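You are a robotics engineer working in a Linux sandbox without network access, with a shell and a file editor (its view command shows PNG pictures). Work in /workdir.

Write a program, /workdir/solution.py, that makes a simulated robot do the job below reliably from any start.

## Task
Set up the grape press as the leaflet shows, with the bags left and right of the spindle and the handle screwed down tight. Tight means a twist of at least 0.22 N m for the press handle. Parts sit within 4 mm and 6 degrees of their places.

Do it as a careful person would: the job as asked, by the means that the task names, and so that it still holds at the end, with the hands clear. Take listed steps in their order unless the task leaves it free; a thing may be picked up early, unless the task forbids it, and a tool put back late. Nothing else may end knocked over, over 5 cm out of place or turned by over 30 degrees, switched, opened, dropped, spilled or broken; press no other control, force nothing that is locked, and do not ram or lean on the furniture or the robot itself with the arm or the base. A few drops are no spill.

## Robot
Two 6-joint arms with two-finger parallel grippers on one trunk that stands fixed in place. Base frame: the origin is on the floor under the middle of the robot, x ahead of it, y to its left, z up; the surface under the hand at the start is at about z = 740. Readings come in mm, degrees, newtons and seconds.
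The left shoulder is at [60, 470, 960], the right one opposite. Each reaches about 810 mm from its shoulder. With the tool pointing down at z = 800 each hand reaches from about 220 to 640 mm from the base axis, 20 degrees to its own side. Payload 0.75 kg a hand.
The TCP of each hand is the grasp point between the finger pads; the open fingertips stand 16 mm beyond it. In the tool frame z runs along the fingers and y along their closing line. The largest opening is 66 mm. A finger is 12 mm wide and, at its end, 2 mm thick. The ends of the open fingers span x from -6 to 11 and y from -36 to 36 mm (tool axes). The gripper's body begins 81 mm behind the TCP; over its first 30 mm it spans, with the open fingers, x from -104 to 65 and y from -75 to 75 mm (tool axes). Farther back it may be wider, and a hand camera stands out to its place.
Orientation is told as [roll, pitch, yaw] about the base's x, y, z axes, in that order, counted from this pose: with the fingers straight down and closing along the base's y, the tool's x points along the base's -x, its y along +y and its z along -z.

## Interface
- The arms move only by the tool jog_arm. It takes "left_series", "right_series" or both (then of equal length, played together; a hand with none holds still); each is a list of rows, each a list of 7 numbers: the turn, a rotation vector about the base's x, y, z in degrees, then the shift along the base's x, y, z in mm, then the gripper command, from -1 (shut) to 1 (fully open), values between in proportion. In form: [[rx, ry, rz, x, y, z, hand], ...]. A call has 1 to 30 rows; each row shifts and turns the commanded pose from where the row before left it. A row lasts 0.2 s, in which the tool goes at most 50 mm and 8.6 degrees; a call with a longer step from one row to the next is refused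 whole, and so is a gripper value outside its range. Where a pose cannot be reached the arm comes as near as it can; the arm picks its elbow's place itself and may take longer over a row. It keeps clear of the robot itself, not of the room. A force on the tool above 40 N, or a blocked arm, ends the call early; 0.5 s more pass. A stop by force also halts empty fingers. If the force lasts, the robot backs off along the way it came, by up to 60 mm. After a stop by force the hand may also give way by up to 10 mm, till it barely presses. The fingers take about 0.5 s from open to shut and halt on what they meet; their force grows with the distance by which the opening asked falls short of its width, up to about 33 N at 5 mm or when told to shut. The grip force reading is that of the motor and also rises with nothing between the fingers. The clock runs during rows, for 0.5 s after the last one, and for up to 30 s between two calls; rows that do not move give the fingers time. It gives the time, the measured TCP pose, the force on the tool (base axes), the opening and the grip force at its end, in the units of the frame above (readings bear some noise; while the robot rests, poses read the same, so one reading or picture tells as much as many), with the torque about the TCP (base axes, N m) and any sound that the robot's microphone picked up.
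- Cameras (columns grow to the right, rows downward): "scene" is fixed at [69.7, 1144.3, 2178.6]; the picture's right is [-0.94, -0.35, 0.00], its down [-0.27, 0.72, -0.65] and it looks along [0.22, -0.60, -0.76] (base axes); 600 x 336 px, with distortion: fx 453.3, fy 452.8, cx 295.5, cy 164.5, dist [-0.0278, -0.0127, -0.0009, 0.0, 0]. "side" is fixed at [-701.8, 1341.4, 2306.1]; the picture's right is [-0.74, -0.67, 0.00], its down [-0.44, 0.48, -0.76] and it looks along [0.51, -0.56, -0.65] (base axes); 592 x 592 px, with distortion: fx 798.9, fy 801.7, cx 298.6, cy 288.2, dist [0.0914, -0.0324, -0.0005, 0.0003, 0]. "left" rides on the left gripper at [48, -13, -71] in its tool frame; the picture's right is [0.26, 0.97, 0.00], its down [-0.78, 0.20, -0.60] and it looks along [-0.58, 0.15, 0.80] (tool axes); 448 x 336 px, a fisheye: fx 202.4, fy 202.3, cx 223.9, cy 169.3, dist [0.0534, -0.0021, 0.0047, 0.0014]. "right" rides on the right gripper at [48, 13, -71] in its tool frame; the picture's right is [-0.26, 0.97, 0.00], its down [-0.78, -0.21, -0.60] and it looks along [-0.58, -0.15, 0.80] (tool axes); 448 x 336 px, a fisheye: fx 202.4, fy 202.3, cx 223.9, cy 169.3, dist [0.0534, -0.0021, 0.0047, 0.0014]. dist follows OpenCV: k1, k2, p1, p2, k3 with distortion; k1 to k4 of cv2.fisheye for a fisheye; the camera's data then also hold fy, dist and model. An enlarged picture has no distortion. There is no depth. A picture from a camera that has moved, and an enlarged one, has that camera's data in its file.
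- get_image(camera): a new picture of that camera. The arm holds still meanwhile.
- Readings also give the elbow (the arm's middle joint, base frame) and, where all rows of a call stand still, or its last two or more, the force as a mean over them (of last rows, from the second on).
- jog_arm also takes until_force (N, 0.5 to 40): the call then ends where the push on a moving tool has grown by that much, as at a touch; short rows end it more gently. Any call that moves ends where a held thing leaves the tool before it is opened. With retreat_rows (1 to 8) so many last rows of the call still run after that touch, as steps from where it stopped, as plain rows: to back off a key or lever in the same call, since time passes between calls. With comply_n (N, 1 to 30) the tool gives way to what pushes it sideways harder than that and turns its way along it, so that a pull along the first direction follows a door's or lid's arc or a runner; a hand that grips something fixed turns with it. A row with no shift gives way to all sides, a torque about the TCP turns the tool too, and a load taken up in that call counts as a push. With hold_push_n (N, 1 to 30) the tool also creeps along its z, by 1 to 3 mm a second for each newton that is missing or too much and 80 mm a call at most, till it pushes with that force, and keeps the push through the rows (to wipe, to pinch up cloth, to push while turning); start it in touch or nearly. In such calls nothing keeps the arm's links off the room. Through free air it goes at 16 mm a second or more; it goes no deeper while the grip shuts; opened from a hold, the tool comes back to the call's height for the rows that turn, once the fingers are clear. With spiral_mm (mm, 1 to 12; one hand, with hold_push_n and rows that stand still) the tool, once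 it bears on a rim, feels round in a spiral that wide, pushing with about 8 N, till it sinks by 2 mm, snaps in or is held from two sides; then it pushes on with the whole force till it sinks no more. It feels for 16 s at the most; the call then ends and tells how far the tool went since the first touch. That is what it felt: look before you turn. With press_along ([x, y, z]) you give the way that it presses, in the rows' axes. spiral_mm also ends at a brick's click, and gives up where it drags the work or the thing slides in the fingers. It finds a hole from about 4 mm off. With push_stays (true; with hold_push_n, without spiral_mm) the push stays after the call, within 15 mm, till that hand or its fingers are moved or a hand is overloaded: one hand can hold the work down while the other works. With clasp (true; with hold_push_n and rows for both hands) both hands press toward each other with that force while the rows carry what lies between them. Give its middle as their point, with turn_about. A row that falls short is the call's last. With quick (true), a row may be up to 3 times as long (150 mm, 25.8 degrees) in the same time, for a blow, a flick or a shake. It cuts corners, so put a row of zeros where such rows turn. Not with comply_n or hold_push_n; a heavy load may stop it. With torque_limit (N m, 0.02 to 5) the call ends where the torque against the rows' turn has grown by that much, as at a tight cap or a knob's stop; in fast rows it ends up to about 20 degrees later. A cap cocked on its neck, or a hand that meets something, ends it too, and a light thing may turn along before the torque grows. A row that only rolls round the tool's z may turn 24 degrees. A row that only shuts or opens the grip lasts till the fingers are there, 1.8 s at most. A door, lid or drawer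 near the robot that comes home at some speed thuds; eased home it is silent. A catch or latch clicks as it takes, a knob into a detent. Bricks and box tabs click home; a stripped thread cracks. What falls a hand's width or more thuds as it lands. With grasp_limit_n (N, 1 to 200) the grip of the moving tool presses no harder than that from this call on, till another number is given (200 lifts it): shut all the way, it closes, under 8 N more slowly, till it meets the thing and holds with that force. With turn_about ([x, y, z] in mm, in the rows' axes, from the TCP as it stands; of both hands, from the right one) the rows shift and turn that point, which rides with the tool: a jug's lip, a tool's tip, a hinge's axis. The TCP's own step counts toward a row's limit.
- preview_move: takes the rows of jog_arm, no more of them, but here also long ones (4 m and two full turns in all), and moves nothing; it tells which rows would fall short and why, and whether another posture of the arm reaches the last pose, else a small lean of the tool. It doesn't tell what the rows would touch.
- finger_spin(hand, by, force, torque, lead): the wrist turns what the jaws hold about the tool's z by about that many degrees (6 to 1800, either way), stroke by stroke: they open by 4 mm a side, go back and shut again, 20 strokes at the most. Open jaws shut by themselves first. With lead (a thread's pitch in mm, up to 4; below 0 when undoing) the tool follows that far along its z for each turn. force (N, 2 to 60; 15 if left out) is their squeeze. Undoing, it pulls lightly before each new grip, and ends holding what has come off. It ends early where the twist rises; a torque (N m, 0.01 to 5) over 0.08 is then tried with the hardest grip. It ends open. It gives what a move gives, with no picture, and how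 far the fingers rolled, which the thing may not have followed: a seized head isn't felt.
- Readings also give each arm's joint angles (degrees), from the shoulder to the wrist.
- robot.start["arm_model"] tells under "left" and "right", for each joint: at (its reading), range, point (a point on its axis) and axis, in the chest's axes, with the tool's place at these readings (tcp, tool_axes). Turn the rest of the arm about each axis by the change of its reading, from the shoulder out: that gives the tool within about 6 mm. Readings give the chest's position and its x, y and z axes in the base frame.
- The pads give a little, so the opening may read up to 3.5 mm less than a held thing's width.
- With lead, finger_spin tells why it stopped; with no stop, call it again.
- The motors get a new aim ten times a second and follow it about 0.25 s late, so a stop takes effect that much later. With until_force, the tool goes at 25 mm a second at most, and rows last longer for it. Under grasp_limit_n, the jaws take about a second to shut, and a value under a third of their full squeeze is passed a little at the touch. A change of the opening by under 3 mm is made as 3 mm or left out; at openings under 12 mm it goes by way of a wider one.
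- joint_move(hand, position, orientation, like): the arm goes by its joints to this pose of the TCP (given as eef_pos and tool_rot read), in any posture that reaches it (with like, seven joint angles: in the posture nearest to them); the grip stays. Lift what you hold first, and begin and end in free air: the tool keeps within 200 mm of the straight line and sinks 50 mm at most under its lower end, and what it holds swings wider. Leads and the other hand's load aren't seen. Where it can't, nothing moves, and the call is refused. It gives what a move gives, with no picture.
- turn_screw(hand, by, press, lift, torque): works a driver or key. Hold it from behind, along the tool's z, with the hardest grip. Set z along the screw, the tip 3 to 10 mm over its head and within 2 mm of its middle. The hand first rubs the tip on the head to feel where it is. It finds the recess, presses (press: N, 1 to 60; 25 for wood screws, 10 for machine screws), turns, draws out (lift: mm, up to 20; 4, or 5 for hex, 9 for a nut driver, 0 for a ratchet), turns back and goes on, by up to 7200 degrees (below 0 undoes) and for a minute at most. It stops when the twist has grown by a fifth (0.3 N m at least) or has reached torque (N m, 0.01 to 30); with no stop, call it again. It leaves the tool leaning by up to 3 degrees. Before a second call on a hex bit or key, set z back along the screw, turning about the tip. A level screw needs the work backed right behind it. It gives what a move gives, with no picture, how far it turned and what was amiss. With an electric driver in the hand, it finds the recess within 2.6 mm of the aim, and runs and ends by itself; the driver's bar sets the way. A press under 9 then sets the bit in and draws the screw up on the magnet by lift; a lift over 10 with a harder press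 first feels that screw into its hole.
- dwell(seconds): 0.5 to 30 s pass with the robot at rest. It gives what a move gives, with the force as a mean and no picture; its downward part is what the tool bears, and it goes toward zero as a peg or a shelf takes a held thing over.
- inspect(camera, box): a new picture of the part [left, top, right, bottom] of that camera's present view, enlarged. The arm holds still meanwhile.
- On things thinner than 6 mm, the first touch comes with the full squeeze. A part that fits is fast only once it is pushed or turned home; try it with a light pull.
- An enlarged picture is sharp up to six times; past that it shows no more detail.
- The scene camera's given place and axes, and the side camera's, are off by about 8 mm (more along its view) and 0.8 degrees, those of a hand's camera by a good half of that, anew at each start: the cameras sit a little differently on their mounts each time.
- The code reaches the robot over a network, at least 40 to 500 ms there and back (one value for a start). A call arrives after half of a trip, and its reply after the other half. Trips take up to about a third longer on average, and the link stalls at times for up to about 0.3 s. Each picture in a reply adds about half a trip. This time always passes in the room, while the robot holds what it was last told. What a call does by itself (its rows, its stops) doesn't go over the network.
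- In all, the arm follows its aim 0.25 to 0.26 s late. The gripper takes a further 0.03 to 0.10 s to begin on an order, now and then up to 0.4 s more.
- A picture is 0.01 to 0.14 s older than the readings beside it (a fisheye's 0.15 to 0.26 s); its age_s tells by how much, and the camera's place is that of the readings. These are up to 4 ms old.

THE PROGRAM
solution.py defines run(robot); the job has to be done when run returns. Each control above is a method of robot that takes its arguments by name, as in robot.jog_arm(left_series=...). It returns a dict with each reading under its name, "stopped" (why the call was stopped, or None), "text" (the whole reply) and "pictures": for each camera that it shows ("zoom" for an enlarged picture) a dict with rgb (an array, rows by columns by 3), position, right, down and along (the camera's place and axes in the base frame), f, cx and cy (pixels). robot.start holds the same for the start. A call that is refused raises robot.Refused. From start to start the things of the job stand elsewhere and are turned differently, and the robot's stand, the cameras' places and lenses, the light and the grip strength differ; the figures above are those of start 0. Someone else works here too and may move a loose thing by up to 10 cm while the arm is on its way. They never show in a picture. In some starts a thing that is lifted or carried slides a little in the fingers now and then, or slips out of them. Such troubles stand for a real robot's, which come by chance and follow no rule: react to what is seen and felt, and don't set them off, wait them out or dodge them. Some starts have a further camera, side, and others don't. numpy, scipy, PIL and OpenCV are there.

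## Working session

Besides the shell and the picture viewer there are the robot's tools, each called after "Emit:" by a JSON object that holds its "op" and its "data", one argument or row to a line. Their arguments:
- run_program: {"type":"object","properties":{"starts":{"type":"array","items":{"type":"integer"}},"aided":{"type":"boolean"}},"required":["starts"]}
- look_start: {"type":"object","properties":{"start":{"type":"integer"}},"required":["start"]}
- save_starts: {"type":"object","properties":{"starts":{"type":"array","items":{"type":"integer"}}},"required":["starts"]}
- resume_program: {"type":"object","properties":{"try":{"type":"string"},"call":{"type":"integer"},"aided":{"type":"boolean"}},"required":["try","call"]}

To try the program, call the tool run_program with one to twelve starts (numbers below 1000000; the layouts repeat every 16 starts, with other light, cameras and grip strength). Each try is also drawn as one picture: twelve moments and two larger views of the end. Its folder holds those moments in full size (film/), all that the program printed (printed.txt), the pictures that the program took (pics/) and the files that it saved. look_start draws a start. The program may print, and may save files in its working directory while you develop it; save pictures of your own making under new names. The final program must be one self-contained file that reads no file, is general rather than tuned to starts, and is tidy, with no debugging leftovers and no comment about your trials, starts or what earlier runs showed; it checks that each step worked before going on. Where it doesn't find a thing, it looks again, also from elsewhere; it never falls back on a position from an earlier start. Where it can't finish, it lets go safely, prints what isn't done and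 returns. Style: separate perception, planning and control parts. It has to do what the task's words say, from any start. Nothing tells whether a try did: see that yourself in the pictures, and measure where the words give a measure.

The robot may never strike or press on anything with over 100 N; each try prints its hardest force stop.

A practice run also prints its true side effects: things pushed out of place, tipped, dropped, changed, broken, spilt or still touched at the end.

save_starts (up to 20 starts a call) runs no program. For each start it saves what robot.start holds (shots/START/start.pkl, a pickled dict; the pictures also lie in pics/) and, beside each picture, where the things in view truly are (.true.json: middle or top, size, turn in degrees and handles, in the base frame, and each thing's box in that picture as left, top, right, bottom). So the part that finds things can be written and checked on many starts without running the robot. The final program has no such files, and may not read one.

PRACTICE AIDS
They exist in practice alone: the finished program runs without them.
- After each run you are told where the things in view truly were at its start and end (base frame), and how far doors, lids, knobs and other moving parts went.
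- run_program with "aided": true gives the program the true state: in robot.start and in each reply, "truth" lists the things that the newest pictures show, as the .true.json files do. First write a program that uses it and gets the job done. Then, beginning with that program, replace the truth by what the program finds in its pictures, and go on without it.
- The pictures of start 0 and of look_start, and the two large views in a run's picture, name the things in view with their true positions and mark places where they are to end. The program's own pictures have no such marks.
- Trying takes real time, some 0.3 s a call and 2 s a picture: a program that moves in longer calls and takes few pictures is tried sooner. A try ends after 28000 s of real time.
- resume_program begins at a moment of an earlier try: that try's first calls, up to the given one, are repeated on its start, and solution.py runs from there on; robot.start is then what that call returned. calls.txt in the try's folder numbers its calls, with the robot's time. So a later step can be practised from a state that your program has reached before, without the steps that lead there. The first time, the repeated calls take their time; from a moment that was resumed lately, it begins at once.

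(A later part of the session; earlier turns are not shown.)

```bash
cd /workdir; cat src/10_geometry.py src/20_robot_model.py src/30_parts.py
```

```text
"""Sets up the grape press: bags, staves, hoop, board, spacers, washer, handle.

Units are millimetres and degrees, poses are 4x4 matrices in the robot's base frame.
The file has five parts: models, perception, planning, control and the task itself.
"""
import functools
import itertools

import cv2
import numpy as np
from scipy.spatial import ConvexHull
from scipy.spatial.transform import Rotation


# ======================================================================================
# Geometry
# ======================================================================================

UP = np.array([0.0, 0.0, 1.0])


def turn(axis, angle):
    """Rotation (or a stack of them) about coordinate axis 0, 1 or 2, as a pose."""
    angle = np.radians(angle)
    i, j = (axis + 1) % 3, (axis + 2) % 3
    pose = np.tile(np.eye(4), np.shape(angle) + (1, 1))
    pose[..., i, i] = pose[..., j, j] = np.cos(angle)
    pose[..., j, i] = np.sin(angle)
    pose[..., i, j] = -np.sin(angle)
    return pose


def shift(x=0.0, y=0.0, z=0.0):
    pose = np.eye(4)
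    pose[:3, 3] = x, y, z
    return pose


def screw(step):
    """Pose from a rotation vector and a shift."""
    pose = shift(*step[3:6])
    pose[:3, :3] = cv2.Rodrigues(np.radians(np.asarray(step[:3], float)))[0]
    return pose


def rotation_vector(matrix):
    return Rotation.from_matrix(matrix[..., :3, :3]).as_rotvec(degrees=True)


def step_between(start, end):
    """Rotation vector and shift, both in the base's axes, that take one pose to another."""
    return np.r_[rotation_vector(end @ inverse(start)), end[:3, 3] - start[:3, 3]]


def poses_toward(start, end, shift_per_step, turn_per_step):
    """Poses in even steps along the straight way; the start is left out."""
    step = step_between(start, end)
    count = int(max(np.linalg.norm(step[3:]) / shift_per_step, np.linalg.norm(step[:3]) / turn_per_step)) + 1
    return [shift(*start[:3, 3]) @ screw(step * (i + 1) / count) @ shift(*-start[:3, 3]) @ start for i in range(count)]


def inverse(pose):
    result = np.eye(4)
    result[:3, :3] = pose[:3, :3].T
    result[:3, 3] = -pose[:3, :3].T @ pose[:3, 3]
    return result


def apply(pose, points):
    """Points carried by a pose, or by each of a stack of poses."""
    points = np.asarray(points, float)
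    origin = pose[..., :3, 3] if points.ndim == 1 else pose[..., None, :3, 3]
    return points @ np.swapaxes(pose[..., :3, :3], -1, -2) + origin


def unit(vector):
    return vector / (np.linalg.norm(vector, axis=-1, keepdims=True) + 1e-12)


def angle_between(a, b):
    return np.degrees(np.arccos(np.clip(np.sum(unit(a) * unit(b), -1), -1, 1)))


def wrap(angle, period=360.0):
    return (angle + period / 2) % period - period / 2


def heading(vector):
    return np.degrees(np.arctan2(vector[..., 1], vector[..., 0]))


def polar(radius, azimuth, z=0.0):
    azimuth = np.radians(azimuth)
    return np.stack(np.broadcast_arrays(radius * np.cos(azimuth), radius * np.sin(azimuth), z), -1)


def robust_fit(residuals, start, robust_rows, scale, iterations=3):
    """Gauss-Newton; the first robust_rows residuals lose weight beyond scale."""
    x = np.array(start, float)
    for _ in range(iterations):
        r = residuals(x)
        jacobian = np.array([(residuals(x + 1e-3 * e) - r) / 1e-3 for e in np.eye(len(x))]).T
        weight = np.ones(len(r))
        weight[:robust_rows] = 1 / (1 + (r[:robust_rows] / scale) ** 2)
        normal = jacobian.T @ (jacobian * weight[:, None]) + 1e-9 * np.eye(len(x))
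        x -= np.linalg.solve(normal, jacobian.T @ (weight * r))
    return x


class Solid:
    """A convex body, given by its corners."""

    def __init__(self, corners):
        self.corners = np.array(corners, float)
        self.hull = ConvexHull(self.corners)
        self.planes = np.unique(np.round(self.hull.equations, 4), axis=0)
        self.centre = (self.corners.min(0) + self.corners.max(0)) / 2
        self.radius = np.linalg.norm(self.corners - self.centre, axis=1).max()

    def surface(self, spacing):
        """Points about spacing apart that cover the body's faces and include its corners."""
        points = [self.corners]
        for a, b, c in self.corners[self.hull.simplices]:
            n = int(np.ceil(2 * max(np.linalg.norm([b - a, c - a, c - b], axis=1)) / spacing))
            s, t = np.array([(i, j) for i in range(n + 1) for j in range(n + 1 - i)]).T / n
            points.append(a + np.outer(s, b - a) + np.outer(t, c - a))
        points = np.vstack(points)
        first = np.unique(np.floor(points / spacing), axis=0, return_index=True)[1]
        return points[np.union1d(first, np.arange(len(self.corners)))]

    def clearance(self, points):
        """At least this far the nearest of the points lies outside."""
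        return (points @ self.planes[:, :3].T + self.planes[:, 3]).max(1).min()

    def blocks(self, eye, points, grow):
        """Which of the points this body, grown on all sides, hides from the eye."""
        sight = points - eye
        nearest = np.clip(sight @ (self.centre - eye) / (sight ** 2).sum(1), 0, 1)
        hidden = np.linalg.norm(eye + nearest[:, None] * sight - self.centre, axis=1) < self.radius + 2 * abs(grow)
        slope = sight[hidden] @ self.planes[:, :3].T
        slope[np.abs(slope) < 1e-9] = 1e-9
        crossing = (grow - self.planes @ np.append(eye, 1)) / slope
        enter = np.where(slope < 0, crossing, 0).max(1, initial=0)
        leave = np.where(slope > 0, crossing, 1).min(1, initial=1)
        hidden[hidden] = enter < leave
        return hidden


def box(x, y, z):
    return Solid(list(itertools.product(x, y, z)))


def circle(radius, z=0.0, sides=48):
    return polar(radius, np.arange(sides) * 360 / sides, z)


def octagon(apothem, z=0.0):
    return polar(apothem / np.cos(np.pi / 8), 22.5 + 45 * np.arange(8), z)


def rectangle(half_x, half_y, z=0.0):
    return np.array([[half_x, -half_y, z], [half_x, half_y, z], [-half_x, half_y, z], [-half_x, -half_y, z]], float)


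def loft(*outlines):
    return Solid(np.vstack(outlines))


def disc(radius, low, high, bevel):
    return loft(circle(radius - bevel, low), circle(radius, low + bevel),
                circle(radius, high - bevel), circle(radius - bevel, high))


def edge_samples(starts, ends, faces, crease, spacing):
    """Rows of point, direction, the normals of the two faces that meet there, and a crease flag."""
    lengths = np.linalg.norm(ends - starts, axis=1)
    along = np.arange(spacing / 2, lengths.sum(), spacing)
    index = np.searchsorted(np.cumsum(lengths), along)
    direction = unit(ends - starts)[index]
    points = ends[index] - direction * (np.cumsum(lengths)[index] - along)[:, None]
    return np.c_[points, direction, faces[index].reshape(-1, 6), crease[index]]


def solid_edges(solid, spacing, creases=True):
    """Edges of a body. Gentle ones count only where they form its outline."""
    hull = solid.hull
    facet, corner = np.nonzero(hull.neighbors > np.arange(len(hull.neighbors))[:, None])
    faces = hull.equations[np.c_[facet, hull.neighbors[facet, corner]], :3]
    ends = solid.corners[hull.simplices[facet[:, None], (corner[:, None] + [1, 2]) % 3]]
    bend = angle_between(faces[:, 0], faces[:, 1])
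    real = bend > 0.5
    return edge_samples(ends[real, 0], ends[real, 1], faces[real], (bend[real] > 35) & creases, spacing)


def rim_edges(outline, spacing, facing=UP):
    """A closed line drawn on a face, such as the mouth of a bore."""
    count = len(outline)
    return edge_samples(outline, np.roll(outline, -1, 0), np.tile(facing, (count, 2, 1)), np.ones(count), spacing)


def cord_edges(outline, radius, spacing):
    """Lines along a round cord that follows a level outline; two of them form its outline in any view."""
    line = rim_edges(outline, spacing)
    outward = np.cross(line[:, 3:6], UP)

    def around(angle):
        return np.cos(np.radians(angle)) * outward + np.sin(np.radians(angle)) * UP

    return np.vstack([np.c_[line[:, :3] + radius * around(angle), line[:, 3:6], around(angle - 15), around(angle + 15),
                            np.zeros(len(line))] for angle in range(0, 360, 30)])


def placed_edges(edges, pose):
    vectors = edges[:, 3:12].reshape(-1, 3, 3) @ pose[:3, :3].T
    return np.c_[apply(pose, edges[:, :3]), vectors.reshape(-1, 9), edges[:, 12]]


# ======================================================================================
# Model of the robot
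# ======================================================================================

HANDS = ("left", "right")
OTHER = {"left": "right", "right": "left"}
MIRROR = {"left": -1.0, "right": 1.0}
SHOULDER = {"left": np.array([60.0, 470.0, 960.0]), "right": np.array([60.0, -470.0, 960.0])}
UPPER_ARM = np.array([59.55, 0.0, 300.0])
FOREARM = 300.0
HAND_LENGTH = 199.7
MAX_OPENING = 66.0
# Working ranges: short of the stops, of the stretched elbow and of the straight wrist.
JOINT_LOW = np.array([-60.0, -70.0, 28.0, -165.0, 16.0, -168.0])
JOINT_HIGH = np.array([125.0, 69.0, 138.0, 165.0, 120.0, 168.0])
PARKED = np.array([5.0, -25.0, 105.0, 0.0, 85.0, 0.0])
TOOL_DOWN = np.diag([-1.0, 1.0, -1.0, 1.0])
CAMERA_ON_TOOL = {"left": np.array([48.0, -13.0, -71.0]), "right": np.array([48.0, 13.0, -71.0])}


def arm_frames(hand, joints):
    """Frames after each of the six joints, and the tool's; joints may be a stack."""
    q, mirror = np.asarray(joints, float), MIRROR[hand]
    waist = shift(*SHOULDER[hand]) @ turn(2, mirror * q[..., 0])
    upper = waist @ turn(1, q[..., 1])
    fore = upper @ shift(*UPPER_ARM) @ turn(1, q[..., 2] - 90)
    roll = fore @ shift(FOREARM) @ turn(0, mirror * q[..., 3])
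    wrist = roll @ turn(1, q[..., 4])
    flange = wrist @ turn(0, mirror * q[..., 5])
    return waist, upper, fore, roll, wrist, flange, flange @ shift(HAND_LENGTH) @ turn(1, 90)


def tool_pose(hand, joints):
    return arm_frames(hand, joints)[-1]


def solve_joints(hand, pose, least_elbow=0.0):
    """Joint angles for a tool pose or a stack of them; what is too far away is pointed at."""
    mirror = MIRROR[hand]
    wrist = pose[..., :3, 3] - HAND_LENGTH * pose[..., :3, 2] - SHOULDER[hand]
    upper, crank = np.linalg.norm(UPPER_ARM), np.degrees(np.arctan2(UPPER_ARM[0], UPPER_ARM[2]))
    bend = np.arccos(np.clip(((wrist ** 2).sum(-1) - upper ** 2 - FOREARM ** 2) / (2 * upper * FOREARM), -1, 1))
    bend = np.maximum(bend, np.radians(least_elbow - crank))
    lean = (np.arctan2(np.hypot(wrist[..., 0], wrist[..., 1]), wrist[..., 2])
            - np.arctan2(FOREARM * np.sin(bend), upper + FOREARM * np.cos(bend)))
    waist, shoulder, elbow = heading(wrist), np.degrees(lean) - crank, np.degrees(bend) + crank
    m = turn(1, 90 - shoulder - elbow) @ turn(2, -waist) @ pose @ turn(1, -90)
    roll = np.degrees(np.arctan2(m[..., 1, 0], -m[..., 2, 0]))
    pitch = np.degrees(np.arccos(np.clip(m[..., 0, 0], -1, 1)))
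    spin = np.degrees(np.arctan2(m[..., 0, 1], m[..., 0, 2]))
    return np.stack([mirror * waist, shoulder, elbow, mirror * roll, pitch, mirror * spin], -1)


def joint_torques(hand, frames, forces, direction=-UP):
    """Torque on each joint, in N m, of parallel forces given as (last joint that bears it, newtons, place)."""
    torques = []
    for index, (frame, axis) in enumerate(zip(frames, (2, 1, 1, 0, 1, 0))):
        lever = sum(force * (place - frame[..., :3, 3]) for link, force, place in forces if link >= index)
        sense = 1.0 if axis == 1 else MIRROR[hand]
        torques.append(1e-3 * sense * np.sum(frame[..., :3, axis] * np.cross(lever, direction), -1))
    return np.stack(torques, -1)


def gravity_torques(hand, joints):
    frames = arm_frames(hand, joints)
    _, upper, fore, _, wrist, flange, _ = frames
    return joint_torques(hand, frames, [
        (1, 7.75, apply(upper, 0.72 * UPPER_ARM)), (2, 3.14, apply(fore, [105, 0, 0])), (3, 4.02, apply(fore, [249, 0, 0])),
        (4, 1.13, apply(wrist, [47, 0, 0])), (5, 7.6, apply(flange, [111, 0, 18]))])


class ArmModel:
    """How an arm's true joint angles and its camera differ from what it reports."""
    SAG = np.array([0.0, 0.005, -0.07, -0.03, 0.03, 0.0])  # degrees per N m of its own weight
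    # Prior spread of the errors: joint offsets, extra sag, turn and shift of the camera.
    SPREAD = np.r_[1.5, 1.5, 1.5, 3, 3, 3, 0.001, 0.03, 0.05, 0.1, 0.3, 0.1, [0.45] * 3, [5.0] * 3]

    def __init__(self, hand, nominal_mount, errors=np.zeros(18)):
        self.hand, self.nominal_mount, self.errors = hand, nominal_mount, errors
        self.mount = nominal_mount @ screw(errors[12:])
        self.awkward = []  # postures at which something went wrong

    def misreading(self, joints):
        return self.errors[:6] + (self.SAG + self.errors[6:12]) * gravity_torques(self.hand, joints)

    def true_joints(self, readings):
        return readings + self.misreading(readings)

    def readings(self, joints):
        return joints - self.misreading(joints - self.errors[:6])

    def camera(self, joints):
        return tool_pose(self.hand, joints) @ self.mount

    def room(self, joints):
        """Degrees left to the nearest end of a working range; negative beyond it."""
        stops = self.errors[:6] * [1, 1, 0, 1, 0, 1]
        return np.minimum(joints - stops - JOINT_LOW, JOINT_HIGH - joints + stops).min(-1)


def finger(side):
    """One finger of the shut gripper in the tool frame."""
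    sections = [(16, -4, 7, 0, 2), (-43, -27, 23, 3, 24), (-80, -29, 28, 5, 26)]
    return Solid([(x, side * y, z) for z, x0, x1, y0, y1 in sections for x in (x0, x1) for y in (y0, y1)])


class GripperShape:
    """The hand's solids and surface points in the tool frame."""

    def __init__(self, hand):
        lens = CAMERA_ON_TOOL[hand][1]
        self.fingers = {side: finger(side) for side in (-1, 1)}
        self.lens_block = box((37, 62), (lens - 10, lens + 10), (-94, -69))
        self.body = [box((-40, 28), (-78, 78), (-112, -80)), box((-110, -40), (-21, 21), (-138, -90)),
                     box((-45, 30), (-32, 32), (-225, -112))]
        parts = [(self.fingers[-1].surface(5), -0.5), (self.fingers[1].surface(5), 0.5),
                 (self.lens_block.surface(6), 0)] + [(solid.surface(11), 0) for solid in self.body]
        self.shut_points = np.vstack([points for points, _ in parts])
        self.travel = np.vstack([np.tile([0, share, 0], (len(points), 1)) for points, share in parts])
        self.sparse = np.unique(np.floor(self.shut_points / 18), axis=0, return_index=True)[1]

    def points(self, opening):
        return self.shut_points + opening * self.travel

    def swept(self, narrow, wide):
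        """The hand's points at the wide opening, and its fingertips' at the narrow one."""
        return np.vstack([self.points(wide), self.points(narrow)[self.shut_points[:, 2] > 0]])

    def solids(self, pose, opening):
        placed = [(solid, pose @ shift(y=side * opening / 2)) for side, solid in self.fingers.items()]
        return placed + [(solid, pose) for solid in self.body]


GRIPPER = {hand: GripperShape(hand) for hand in HANDS}
FOREARM_SOLID = box((-30, FOREARM + 25), (-32, 32), (-28, 28))
FOREARM_POINTS = FOREARM_SOLID.surface(28)
UPPER_ARM_SOLID = box((-30, 90), (-35, 35), (-30, 330))
# Balls (x, y, z, radius) that cover the hand, in the tool frame.
HAND_BALLS = np.array([[0, 22, -15, 40], [0, -22, -15, 40], [0, 45, -75, 52], [0, -45, -75, 52], [45, 0, -82, 35],
                       [-75, 0, -114, 48], [-8, 0, -135, 55], [-8, 0, -195, 55]], float)


def arm_solids(hand, joints, opening):
    _, upper, fore, _, _, _, tool = arm_frames(hand, joints)
    return [(UPPER_ARM_SOLID, upper), (FOREARM_SOLID, fore)] + GRIPPER[hand].solids(tool, opening)


def arm_balls(hand, joints, load=np.empty((0, 4))):
    """Centres and radii of balls that cover an arm; load adds balls that ride with the tool."""
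    _, upper, fore, _, _, _, tool = arm_frames(hand, joints)
    riding = np.vstack([HAND_BALLS, load])
    centres = [apply(upper, np.outer([0.5, 0.75, 1], UPPER_ARM)),
               apply(fore, np.outer([0.2, 0.4, 0.6, 0.8], [FOREARM, 0, 0])), apply(tool, riding[:, :3])]
    return np.concatenate(centres, -2), np.r_[[60] * 3, [52] * 4, riding[:, 3]]


# ======================================================================================
# Models of the press and its parts
# ======================================================================================

TABLE_Z = 740.0
# Heights in the base's own frame, whose origin lies on the table under the spindle.
DISH_FLOOR, SOCKET_TOP, THREAD_START, SPINDLE_TIP = 40.0, 60.0, 208.5, 221.7
SOCKET_APOTHEM = 66.7
HOOP_DEPTH = 19.0  # how far the staves reach into the hoop
THREAD_PITCH, BAR_HEIGHT = 3.0, 18.0  # the latter over the handle's underside
RACK_FLOOR, RACK_TOP = 6.0, 24.0
RACK_SLOTS = [shift(x, y, RACK_FLOOR) for x in (-66, -22, 22, 66) for y in (-40, 40)]
PAD = np.array([1.5, 0.0, 11.0])  # where the fingertips bear, in the tool frame


class Grasp:
    """A way to hold a part: the tool's pose in the part's frame and the width between the pads."""

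    def __init__(self, pose, width, cost=0.0):
        self.pose, self.width, self.cost = pose, width, cost


def pinch(pad, toward, tilt, roll, width, cost=0.0):
    """The grasp with the pads at a point and the fingers tilted from straight down toward an azimuth."""
    pose = shift(*pad) @ turn(2, toward) @ turn(1, -tilt) @ TOOL_DOWN @ turn(2, roll) @ shift(*-PAD)
    return Grasp(pose, width, cost + 0.01 * tilt)


def pad_height(lowest, tilt):
    """Height of the pads when the fingertips' lowest corner is at the given height."""
    return lowest + 5 * np.cos(np.radians(tilt)) + 5.5 * np.sin(np.radians(tilt))


def leanings(most, step=5):
    return itertools.product(range(0, most + 1, step), (0, 180))


class Kind:
    """What is known about a sort of part; its origin is the middle of its underside."""

    def __init__(self, name, solids, edges=(), grasps=(), symmetry=1, most_drop=0.0, pick_gap=14.0, release_gap=8.0,
                 shell=None, roughness=0.25, leans=(0,)):
        self.name, self.solids, self.grasps, self.leans = name, solids, list(grasps), leans
        self.shell, self.roughness = shell or solids, roughness  # what the eye sees of it, and how closely
        self.edges = np.vstack([np.empty((0, 13)), *edges])
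        self.symmetry, self.round = symmetry, symmetry > 8
        self.turns = turn(2, np.arange(symmetry) * 360.0 / symmetry)
        self.most_drop, self.pick_gap, self.release_gap = most_drop, pick_gap, release_gap
        self.corners = np.vstack([solid.corners for solid in solids])
        self.height = self.corners[:, 2].max()
        self.middle = np.array([0, 0, self.height / 2])
        self.radius = np.linalg.norm(self.corners - self.middle, axis=1).max()

    def points(self):
        """Points that cover the part, and the opening of a ring."""
        points = np.vstack([solid.surface(12) for solid in ([Solid(self.corners)] if self.symmetry == 8 else self.solids)])
        return points[np.unique(np.floor(points / 10), axis=0, return_index=True)[1]]


def stave_kind():
    body = loft(rectangle(3.5, 19.5, 0), rectangle(5, 21, 1.5), rectangle(5, 21, 113.5), rectangle(3.5, 19.5, 115))
    grasps = []
    for tilt, roll in leanings(85):
        for depth in (17, 11):
            shallow = 0.06 * (17 - depth)
            grasps.append(pinch((0, -6 * np.sin(np.radians(tilt)), 115 - depth), 90, tilt, roll, 10, shallow))
            grasps.append(pinch((0, 0, 115 - depth), 0, tilt, roll, 42, shallow + 0.3))
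        if tilt >= 70:
            grasps.append(pinch((-2, 0, 106), 0, tilt, roll, 42, 1.0))
    return Kind("stave", [body], [solid_edges(body, 2)], grasps, symmetry=2, most_drop=15)


BAG_RADIUS, BAG_CENTRE = 54.0, -31.0


def segment(radius, chord, z, centre=BAG_CENTRE + 1.1):
    """Outline of a circle cut off at some distance from its centre."""
    half_angle = np.degrees(np.arccos(chord / radius))
    return polar(radius, np.linspace(-half_angle, half_angle, 25), z) + [centre, 0, 0]


def bag_kind():
    body = loft(*(segment(BAG_RADIUS, 8, z, BAG_CENTRE) for z in (0, 70)))
    cloth = loft(segment(48.7, 9.7, 0), segment(50.7, 7, 10), segment(52.5, 6.7, 25), segment(53, 6.6, 50),
                 segment(51.7, 6.8, 60), segment(45.7, 11, 69.5))
    edges = [solid_edges(cloth, 2, creases=False), cord_edges(segment(53.8, 6, 34.5), 0.9, 2.5)]
    grasps = []
    for (tilt, roll), sense, lowest, aside in itertools.product(leanings(65), (-1, 1), (48, 54, 59), (8, 14, 19)):
        thickness = np.sqrt(BAG_RADIUS ** 2 - aside ** 2) + BAG_CENTRE + 23
        grasps.append(pinch((thickness / 2 - 23, -sense * aside, pad_height(lowest, tilt)), 90 * sense, tilt, roll,
                            thickness, 0.03 * aside + 0.05 * (lowest - 48)))
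    return Kind("bag", [body], edges, grasps, most_drop=14, pick_gap=18, release_gap=5, shell=[cloth], roughness=0.7,
                leans=tuple(range(-24, 25, 6)))


def hoop_kind():
    walls = [loft(*(octagon(apothem, z)[[i - 1, i]] for apothem, z in ((76, 0), (73, 0), (76, 22), (62.8, 22), (62.8, 19))))
             for i in range(8)]
    edges = [solid_edges(loft(octagon(76, 0), octagon(76, 22)), 3), rim_edges(octagon(62.8, 22), 3)]
    grasps = [pinch((69.25, 0, pad_height(10, tilt)), 90 * sense, tilt, roll, 13.5)
              for (tilt, roll), sense in itertools.product(leanings(60), (-1, 1))]
    return Kind("hoop", walls, edges, grasps, symmetry=8, most_drop=16, pick_gap=18)


def round_kind(name, layers, mouth, lowest, most_drop):
    """A part turned about its bore, from (radius, bottom, top, bevel) layers; it is held by the top one."""
    solids = [disc(*layer) for layer in layers]
    radius, _, top, _ = layers[-1]
    edges = [solid_edges(solid, layers[0][0] / 18) for solid in solids]
    edges += [rim_edges(circle(mouth, top), 1.5), rim_edges(circle(7, top + 7 - mouth), 1.5)]
    grasps = [pinch((0, 0, pad_height(lowest, tilt)), 0, tilt, roll, 2 * radius) for tilt, roll in leanings(60)]
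    return Kind(name, solids, edges, grasps, symmetry=24, most_drop=most_drop)


def handle_kind():
    along_x = shift(z=BAR_HEIGHT) @ turn(1, 90)
    arms = [Solid(apply(along_x, np.vstack([circle(4.5, sense * end, 24) for end in (15, 58)]))) for sense in (-1, 1)]
    ball = np.vstack([circle(9.2 * np.cos(slope), 9.2 * np.sin(slope), 16) for slope in np.radians(range(-60, 61, 30))])
    solids = [disc(17, 0, 22, 0.8), *arms, *(Solid(ball + [sense * 64.2, 0, BAR_HEIGHT]) for sense in (-1, 1))]
    edges = [solid_edges(solid, 1.5, creases=solid is solids[0]) for solid in solids] + [rim_edges(circle(8, 22), 1.5)]
    grasps = [pinch((0, 0, pad_height(5, tilt)), toward, tilt, roll, 34, 0.01 * abs(toward))
              for tilt, roll in leanings(60) for toward in range(-50, 51, 10)]
    fingers = GRIPPER["left"].points(34)
    grasps = [grasp for grasp in grasps if min(solid.clearance(apply(grasp.pose, fingers)) for solid in solids[1:]) > 1.5]
    return Kind("handle", solids, edges, grasps, symmetry=2)


def base_kind():
    dish = loft(circle(101.2, 38, 90), circle(104.85, 56, 90))
    spindle = loft(circle(6, DISH_FLOOR, 24), circle(6, SPINDLE_TIP - 6, 24), circle(4, SPINDLE_TIP, 24))
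    spout = loft(*(np.array([[-95, -27, z], [-95, 27, z], [-129, -14, z], [-129, 14, z]]) for z in (36, 56)))
    socket = np.vstack([rim_edges(rectangle(6.83 + wall, 22.7 + wall, SOCKET_TOP), 4) for wall in (-1.4, 1.4)])
    sockets = [placed_edges(socket, turn(2, 45 * i) @ shift(x=SOCKET_APOTHEM)) for i in range(8)]
    rim = solid_edges(dish, 4, creases=False)
    rim = rim[(rim[:, 0] > -95) & (np.abs(rim[:, 5]) < 0.5)]
    collar = loft(octagon(75, DISH_FLOOR), octagon(75, SOCKET_TOP - 0.5))
    return Kind("base", [dish, collar, spout, spindle], [rim, solid_edges(spindle, 4, creases=False), *sockets])


def rack_kinds():
    plate = loft(rectangle(92, 80, 0), rectangle(92, 80, RACK_TOP))
    staves = [Solid(apply(slot, STAVE.corners)) for slot in RACK_SLOTS]
    full = Kind("rack of staves", [plate, *staves], [placed_edges(STAVE.edges, slot) for slot in RACK_SLOTS], symmetry=2)
    return Kind("rack", [plate], [solid_edges(plate, 4)], symmetry=2), full


STAVE, BAG, HOOP, HANDLE = stave_kind(), bag_kind(), hoop_kind(), handle_kind()
BOARD = round_kind("board", [(57, 0, 14, 1), (20, 14, 30, 1)], mouth=7.6, lowest=17, most_drop=30)
SPACER = round_kind("spacer", [(26, 0, 24, 0.8)], mouth=8.9, lowest=5, most_drop=20)
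WASHER = round_kind("washer", [(21, 0, 9, 0.8)], mouth=8.8, lowest=1, most_drop=10)
BASE, (RACK, FULL_RACK) = base_kind(), rack_kinds()
LEAFLET = Kind("leaflet", [box((x, 450), (-265, 265), (0, z)) for x, z in ((190, 70), (210, 150), (235, 240), (260, 330))])
STAND = Kind("robot stand", [box((-100, 185), (-640, 640), (0, 105))])
UNSEEN = Kind("unseen things", [box((230, 900), (-800, 800), (0, 240)), box((690, 900), (-800, 800), (0, 330))])
MOVED = Kind("parts that someone may have moved", [box((-250, 300), (-680, 680), (0, 60))])
CLUTTER = Kind("unseen parts", [box((-250, 300), (-680, 680), (0, 125))])


class Place:
    """A pose at which to set a part down. From mouth above it on, a socket or the spindle leaves little room.

    On the way down to the mouth the part keeps aside, along its own x. A place with play does not centre the part.
    """

    def __init__(self, kind, pose, mouth=0.0, aside=0.0, yaws=(0,), play=False):
        self.kind, self.pose, self.mouth, self.yaws, self.play = kind, pose, mouth, np.array(yaws), play
        self.poses, self.detour = pose @ turn(2, self.yaws), shift(*aside * pose[:3, 0])
        self.snug = mouth > 0 and not aside

    def miss(self, pose):
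        """Distance and angle by which a pose of the part is off this place."""
        relative = inverse(self.pose) @ pose
        yaw = 0.0 if self.kind.round else np.abs(wrap(heading(relative[:3, 0]) - self.yaws, 360 / self.kind.symmetry)).min()
        return (np.linalg.norm(apply(relative, self.kind.middle) - self.kind.middle),
                np.hypot(yaw, angle_between(relative[:3, 2], UP)))


def leaflet_places(base):
    """The places of the parts in the leaflet's order, far staves first; the handle's is where the thread begins."""
    depth = SOCKET_TOP - DISH_FLOOR
    places = [Place(BAG, base @ turn(2, yaw) @ shift(x=-BAG_CENTRE, z=DISH_FLOOR), depth, aside=20) for yaw in (90, -90)]
    places += [Place(STAVE, base @ turn(2, yaw) @ shift(x=SOCKET_APOTHEM, z=DISH_FLOOR), depth)
               for yaw in (0, -45, 45, -90, 90, -135, 135, 180)]
    places.append(Place(HOOP, base @ shift(z=DISH_FLOOR + STAVE.height - HOOP_DEPTH), HOOP_DEPTH, play=True))
    level = DISH_FLOOR + BAG.height
    for kind in (BOARD, SPACER, SPACER, WASHER):
        places.append(Place(kind, base @ shift(z=level), SPINDLE_TIP - level))
        level += kind.height
    return places + [Place(HANDLE, base @ shift(z=THREAD_START), SPINDLE_TIP - THREAD_START, yaws=range(0, 180, 15))]


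def upright(pose, level):
    """The pose of a part that stands on a level."""
    return shift(pose[0, 3], pose[1, 3], level) @ turn(2, heading(pose[:3, 0]))


class Thing:
    """A part as the robot believes it to lie."""

    def __init__(self, kind, pose):
        self.kind, self.pose = kind, pose
        self.in_place = self.lost = False

    def found_at(self, pose):
        on_table = pose[2, 3] < TABLE_Z + 3 and angle_between(pose[:3, 2], UP) < 5
        self.pose, self.lost = upright(pose, TABLE_Z) if on_table else pose, False

    def middle(self):
        return apply(self.pose, self.kind.middle)

    def solids(self):
        return [(solid, self.pose) for solid in self.kind.solids]
```

```bash
cd /workdir; cat src/40_perception.py src/45_detection.py
```

```text
# ======================================================================================
# Perception
# ======================================================================================

class View:
    """A picture, the pose of the camera that took it, and the solids known to be in its way."""

    def __init__(self, picture, pose, screens=()):
        self.picture, self.rgb, self.pose, self.screens = picture, picture["rgb"], pose, list(screens)
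        self.focal = np.array([picture["f"], picture.get("fy", picture["f"])])
        self.centre = np.array([picture["cx"], picture["cy"]])
        self.fisheye = np.array(picture["dist"][:4]) if picture.get("model") == "fisheye" else None
        self.size = np.array(self.rgb.shape[1::-1])
        self.doubt = None  # how far the camera may be from its pose along each axis, where that matters

    @property
    def eye(self):
        return self.pose[:3, 3]

    def behind(self, screens):
        """The same view with more things known to be in its way."""
        return View(self.picture, self.pose, self.screens + screens)

    def bend(self, angle):
        return angle * np.polyval(np.append(self.fisheye[::-1], 1), angle ** 2)

    def project(self, points):
        local = (points - self.eye) @ self.pose[:3, :3]
        if self.fisheye is None:
            scale = 1 / np.maximum(local[..., 2], 1e-3)
        else:
            radius = np.hypot(local[..., 0], local[..., 1]) + 1e-9
            scale = self.bend(np.minimum(np.arctan2(radius, local[..., 2]), 1.6)) / radius
        return local[..., :2] * scale[..., None] * self.focal + self.centre

    def rays(self, pixels):
        flat = (np.asarray(pixels, float) - self.centre) / self.focal
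        radius = np.linalg.norm(flat, axis=-1, keepdims=True) + 1e-9
        table = np.linspace(0, 1.5, 300)
        angle = np.arctan(radius) if self.fisheye is None else np.interp(radius, self.bend(table), table)
        return np.concatenate([flat / radius * np.sin(angle), np.cos(angle)], -1) @ self.pose[:3, :3].T

    def on_level(self, pixels, z):
        rays = self.rays(pixels)
        return self.eye + rays * (z - self.eye[2]) / np.minimum(rays[..., 2:], -1e-3)

    def frames(self, pixels, border=3):
        inside = ((pixels >= border) & (pixels <= self.size - 1 - border)).all(-1)
        return inside if self.fisheye is None else inside & (np.linalg.norm(pixels - self.centre, axis=-1) < 235)

    def smooth(self):
        return cv2.GaussianBlur(self.rgb.astype(np.float32), (0, 0), 0.8)

    def clear(self):
        """Mask of the pixels whose line of sight reaches the table."""
        pixels = np.dstack(np.meshgrid(*(np.arange(1.5, size, 4) for size in self.size)))
        behind = hidden(self.eye, self.on_level(pixels, TABLE_Z).reshape(-1, 3), self.screens, 2.0)
        mask = self.frames(pixels, 0) & ~behind.reshape(pixels.shape[:2])
        return cv2.resize(mask.astype(np.float32), tuple(map(int, self.size)))

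    def tints(self):
        """Logarithms of red over green, blue over green, and green, each against the table's."""
        pixels = np.dstack(np.meshgrid(*(np.arange(0, size, 4) for size in self.size)))
        x, y, _ = np.moveaxis(self.on_level(pixels, TABLE_Z), -1, 0)
        table = (self.clear[::4, ::4] > 0.9) & (x > 320) & (x < 700) & (np.abs(y) < 550)
        colours = self.smooth[::4, ::4][table] if table.sum() > 50 else self.smooth.reshape(-1, 3)
        red, green, blue = np.moveaxis(np.log((self.smooth + 4) / (np.median(colours, 0) + 4)), -1, 0)
        return np.dstack([red - green, blue - green, green])

    def edge_maps(self):
        """Edge strength and direction (as a vector of doubled angle), ever more blurred."""
        gx, gy = (contrast(cv2.Sobel(self.smooth, -1, *order) / 4, self.smooth) for order in ((1, 0), (0, 1)))
        field = np.dstack([(gx * gx - gy * gy).sum(2), 2 * (gx * gy).sum(2)])
        energy = (gx * gx + gy * gy).sum(2)
        floor = 0.04 ** 2 + 4 * np.median(energy) + 0.7 * cv2.GaussianBlur(energy, (0, 0), 1.5)
        field /= (energy + floor)[..., None]
        return {blur: cv2.GaussianBlur(field, (0, 0), blur) for blur in (1, 2, 4, 8)}


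def contrast(change, colour):
    """A colour change relative to the brightness, with changes of hue counted double."""
    tone = unit(colour + 10)
    lighter = np.sum(change * tone, -1, keepdims=True) * tone
    return (2 * change - lighter) / (np.linalg.norm(colour, axis=-1, keepdims=True) + 40)


def sample(image, pixels):
    grid = pixels.reshape(len(pixels), -1, 2).astype(np.float32)
    values = cv2.remap(image, grid, None, cv2.INTER_LINEAR, borderMode=cv2.BORDER_REPLICATE)
    return values.reshape(pixels.shape[:-1] + image.shape[2:])


def hidden(eye, points, screens, grow):
    result = np.zeros(len(points), bool)
    for solid, pose in screens:
        back = inverse(pose)
        result |= solid.blocks(apply(back, eye), apply(back, points), grow)
    return result


def facing_edges(kind, pose, eye):
    """The edges of a part that show from the eye if nothing else is in the way."""
    edges = placed_edges(kind.edges, pose)
    front = np.einsum("nfk,nk->nf", edges[:, 6:12].reshape(-1, 2, 3), eye - edges[:, :3]) > 0
    edges = edges[(front[:, 0] != front[:, 1]) | (front.all(1) & (edges[:, 12] > 0))]
    return edges[~hidden(eye, edges[:, :3], [(solid, pose) for solid in kind.shell], -0.3)]


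NUDGE = 0.01  # of the prior spread, for derivatives


class Trace:
    """A part's visible edges in one view, and how they move there with each of the nudges."""

    def __init__(self, view, kind, pose, nudges, most=500):
        edges = facing_edges(kind, pose, view.eye)
        edges = edges[view.frames(view.project(edges[:, :3]))]
        edges = edges[~hidden(view.eye, edges[:, :3], view.screens, 2.0)]
        edges = edges[::max(1, len(edges) // most)]
        self.view, self.points = view, edges[:, :3]
        self.pixels = view.project(self.points)
        self.tangents = unit(view.project(self.points + 0.1 * edges[:, 3:6]) - self.pixels)
        self.normals = self.tangents[:, ::-1] * [-1, 1]
        self.motion = (view.project(apply(nudges, self.points)) - self.pixels) / NUDGE
        self.across = np.einsum("knc,nc->nk", self.motion, self.normals)
        self.slack = max(1.0, kind.roughness * view.focal[0] / np.linalg.norm(apply(pose, kind.middle) - view.eye))  # pixels

    def support(self, guesses, blur, stride):
        """How well the picture's edges agree with each guess."""
        pixels = self.pixels[::stride] + np.tensordot(guesses, self.motion[:, ::stride], 1)
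        nx, ny = self.normals[::stride].T
        field = sample(self.view.edge_maps[blur], pixels)
        return field[..., 0] @ (nx * nx - ny * ny) + field[..., 1] @ (2 * nx * ny)

    def nearest_edges(self, reach):
        """For each point the offset across it to the best edge nearby, and that edge's strength."""
        steps = np.arange(-reach - 1, reach + 1.1, 0.5)
        grid = (self.pixels[:, None, None] + self.normals[:, None, None] * steps[:, None, None]
                + self.tangents[:, None, None] * np.arange(-3, 3.1, 1.5)[:, None])
        colours = sample(self.view.smooth, grid).mean(2)
        strength = np.linalg.norm(contrast(colours[:, 2:] - colours[:, :-2], colours.mean(1, keepdims=True)), axis=-1)
        before, peak, after = strength[:, :-2], strength[:, 1:-1], strength[:, 2:]
        steps = steps[2:-2]
        merit = np.where((peak >= before) & (peak >= after), np.sqrt(peak) / (1 + (steps / reach) ** 2), 0)
        best = np.arange(len(merit)), merit.argmax(1)
        fine = 0.25 * (before[best] - after[best]) / np.minimum(before[best] - 2 * peak[best] + after[best], -1e-9)
        return steps[best[1]] + np.clip(fine, -0.5, 0.5), peak[best] * (merit[best] > 0)


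class Fit:
    """A measured pose, the share and number of edge points found where it puts them, and its doubt."""

    def __init__(self, pose, share=0.0, count=0, doubt=np.full(6, np.inf)):
        self.pose, self.share, self.count, self.doubt = pose, share, count, doubt


def search_pose(traces, rng, swarm=1200):
    """The best-supported guess, in units of the spread, by a swarm that closes in on it."""
    across = np.vstack([trace.across for trace in traces])
    stiffness, size = across.T @ across / len(across), across.shape[1]
    stride = max(1, len(across) // 200)
    guesses = rng.normal(size=(swarm, size)) * rng.choice([0.5, 1.2], (swarm, 1))
    blurs = [blur for blur in (8, 4, 4, 2, 2, 1, 1) if blur <= max(2, np.sqrt(np.trace(stiffness)) / 2)]
    for blur in blurs:
        support = sum(trace.support(guesses, blur, stride) for trace in traces)
        merit = support / max(support.max(), 1e-6) - 0.012 * (guesses ** 2).sum(1)
        elite = guesses[np.argsort(-merit)[:swarm // 20]]
        scatter = np.linalg.cholesky(np.linalg.inv(4 * np.eye(size) + 3 * stiffness / blur ** 2))
        guesses = np.vstack([elite, np.repeat(elite, 19, 0) + rng.normal(size=(19 * len(elite), size)) @ scatter.T])
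    return guesses[0]


def fit_pose(kind, pose, views, spread, frame=None, seed=0):
    """Match a part's edges to the views. Spread: the prior turns and shifts in the frame's axes."""
    frame = pose @ shift(*kind.middle) if frame is None else frame
    spread, doubted = np.array(spread, float), [view for view in views if view.doubt is not None]
    x = np.zeros(6 + 3 * len(doubted))

    def seen_from(view, x):
        """The part's pose as one view has it: each doubted view has a shift of its own."""
        moved = frame @ screw(x[:6] * spread) @ inverse(frame) @ pose
        return shift(*x[6:].reshape(-1, 3)[doubted.index(view)] * view.doubt) @ moved if view in doubted else moved

    def trace_in(view):
        now = seen_from(view, x)
        return Trace(view, kind, now, np.array([seen_from(view, x + step) for step in NUDGE * np.eye(len(x))]) @ inverse(now))

    for reach in (None, 3, 2, 1.5):
        traces = [trace for trace in map(trace_in, views) if len(trace.points) >= 12]
        if not traces:
            return Fit(pose)
        if reach is None:
            x = search_pose(traces, np.random.default_rng(seed))
            continue
        offsets, strengths = map(np.concatenate, zip(*(trace.nearest_edges(reach * trace.slack) for trace in traces)))
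        slack = np.concatenate([np.full(len(trace.points), trace.slack) for trace in traces])
        offsets, across = offsets / slack, np.vstack([trace.across for trace in traces]) / slack[:, None]
        trust, step = strengths ** 2 / (strengths ** 2 + 0.025 ** 2), np.zeros(len(x))
        for _ in range(4):
            weights = trust / (1 + ((offsets - across @ step) / (reach / 3)) ** 2) / 1.5 ** 2
            information = across.T @ (across * weights[:, None]) + np.eye(len(x))
            step = np.linalg.solve(information, across.T @ (weights * offsets) - x)
        x = x + step
    good = (np.abs(offsets - across @ step) < 1.0) & (strengths > 0.015)
    return Fit(seen_from(None, x), good.mean(), good.sum(), np.sqrt(np.diag(np.linalg.inv(information)))[:6] * spread)


def best_fit(kind, pose, views, spread, frame=None, widenings=(1, 2, 4)):
    """Fit with ever wider priors until most of the edges are found."""
    fits = []
    for seed, widening in enumerate(widenings):
        fits.append(fit_pose(kind, pose, views, widening * np.array(spread), frame, seed))
        if fits[-1].share > 0.78:
            break
    return max(fits, key=lambda fit: fit.share - 0.03 * fits.index(fit))


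def find_base(view):
    """Rough place of the base's middle: the big red disc. None if the view shows none."""
    rgb = view.smooth + 6
    red = (rgb[..., 0] > 1.8 * rgb[..., 1]) & (rgb[..., 0] > 1.6 * rgb[..., 2]) & (rgb[..., 2] > 0.62 * rgb[..., 1])
    x, y = np.mgrid[250:800:4, -450:450:4]
    places = np.dstack([x, y, np.full(x.shape, TABLE_Z + 50)])
    radius = 4 * np.hypot(*np.mgrid[-32:33, -32:33])
    template = (radius < 104) - 0.5 * ((radius >= 112) & (radius < 128))
    match = cv2.filter2D(sample(red.astype(np.float32), view.project(places)), -1, template / (radius < 104).sum(),
                         borderType=cv2.BORDER_CONSTANT)
    return places.reshape(-1, 3)[match.argmax()] if match.max() > 0.4 else None


class Look:
    """A part's tint (see View.tints), how much that varies, and two heights between which it is a prism."""

    def __init__(self, tint, spread, levels):
        self.tint, self.spread, self.levels = np.float32(tint), np.float32(spread), levels

    def likeness(self, view):
        return np.clip(2 - np.linalg.norm((view.tints - self.tint) / self.spread, axis=-1), 0, 1)


LOOKS = {FULL_RACK: Look((0.22, -0.40, -0.4), (0.14, 0.22, 1.2), (4, 20)),
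         STAVE: Look((0.30, -0.50, -0.5), (0.11, 0.18, 1.2), (35, 105)),
         BAG: Look((0.34, 0.27, -0.7), (0.18, 0.16, 1.2), (10, 62)),
         HOOP: Look((0.0, 0.0, -1.1), (0.12, 0.12, 0.42), (17, 21)),
         BOARD: Look((0.24, -0.38, 0.0), (0.10, 0.13, 1.0), (3, 11)),
         SPACER: Look((0.30, -0.23, -0.5), (0.10, 0.11, 1.0), (4, 21)),
         WASHER: Look((0.13, -0.66, 0.1), (0.14, 0.22, 1.2), (3, 8)),
         HANDLE: Look((0.68, -0.05, -0.7), (0.28, 0.15, 1.2), (16, 20))}
PLAN_CELL = 3.0


def plan_of(look, views, cells):
    """For each cell of the table, how much the column over it has this look; 0.3 where none sees it."""
    total, weight = np.full(cells.shape[:2], 0.003), np.full(cells.shape[:2], 0.01)
    for view in views:
        pixels = [view.project(cells + level * UP) for level in look.levels]
        seen = np.min([sample(view.clear, p) * view.frames(p) for p in pixels], 0) > 0.9
        likeness = look.likeness(view)
        total += seen * np.min([sample(likeness, p) for p in pixels], 0)
        weight += seen
    return (total / weight).astype(np.float32)


def footprint_template(kind, pose):
    """Weights that reward a plan for filling the part's footprint and for leaving its surround empty."""
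    half = int((kind.radius + 18) / PLAN_CELL)
    mask = np.zeros((2 * half + 1,) * 2, np.uint8)
    for solid in kind.solids:
        corners = apply(pose, solid.corners)[:, 1::-1] / PLAN_CELL + half
        cv2.fillConvexPoly(mask, cv2.convexHull(np.round(16 * corners).astype(np.int32)), 1, shift=4)
    surround = cv2.dilate(mask, cv2.getStructuringElement(cv2.MORPH_ELLIPSE, (9, 9))) - mask
    return (mask / mask.sum() - 0.7 * (surround / surround.sum())).astype(np.float32)


def spot(kind, views, low, high, count=1):
    """Up to count parts of a kind that stand on the table within a rectangle, as fits, best first."""
    x, y = np.mgrid[low[0]:high[0]:PLAN_CELL, low[1]:high[1]:PLAN_CELL]
    cells = np.dstack([x, y, np.full(x.shape, TABLE_Z)])
    plan = plan_of(LOOKS[kind], views, cells)
    turns = turn(2, np.arange(0, 360 / kind.symmetry, 15 if kind.round else 7.5))
    scores = np.array([cv2.filter2D(plan, -1, footprint_template(kind, pose), borderType=cv2.BORDER_CONSTANT)
                       for pose in turns])
    found = []
    while len(found) < count and scores.max() > 0.3:
        which, i, j = np.unravel_index(scores.argmax(), scores.shape)
        fit = fit_pose(kind, shift(*cells[i, j]) @ turns[which], views, [0.01, 0.01, 6, 4, 4, 0.01])
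        fit.score = scores.max()  # DEV
        scores[:, np.hypot(x - x[i, j], y - y[i, j]) < max(45, 0.9 * kind.radius)] = 0
        if fit.share > 0.3:
            found.append(fit)
    return found


class Sighting:
    """The base as one hand's camera saw it at known joint readings."""

    def __init__(self, hand, readings, view, fit):
        self.hand, self.readings = hand, readings
        self.seen = inverse(view.pose) @ fit.pose @ shift(z=SOCKET_TOP)
        self.doubt = np.hypot(fit.doubt, [0.07] * 3 + [0.4] * 3)


def calibrate(models, base, sightings):
    """The arm models and the base's pose that explain the sightings best."""
    def unpack(x):
        fitted = {hand: ArmModel(hand, models[hand].nominal_mount, x[18 * i:18 * i + 18] * ArmModel.SPREAD)
                  for i, hand in enumerate(HANDS)}
        return fitted, shift(x[36], x[37], TABLE_Z) @ turn(2, x[38])

    def residuals(x):
        fitted, pose = unpack(x)
        rows = []
        for hand, model in fitted.items():
            own = [sighting for sighting in sightings if sighting.hand == hand]
            if own:
                cameras = model.camera(model.true_joints(np.array([sighting.readings for sighting in own])))
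                miss = inverse(pose @ shift(z=SOCKET_TOP)) @ cameras @ np.array([sighting.seen for sighting in own])
                rows.append(np.c_[rotation_vector(miss), miss[:, :3, 3]] / [sighting.doubt for sighting in own])
        return np.r_[np.vstack(rows).ravel(), x[:36], x[38] / 3]

    x = np.r_[np.concatenate([models[hand].errors / ArmModel.SPREAD for hand in HANDS]), base[:2, 3], heading(base[:, 0])]
    x = robust_fit(residuals, x, 6 * len(sightings), scale=30, iterations=2)
    x = robust_fit(residuals, x, 6 * len(sightings), scale=3, iterations=2)
    return unpack(x)
```

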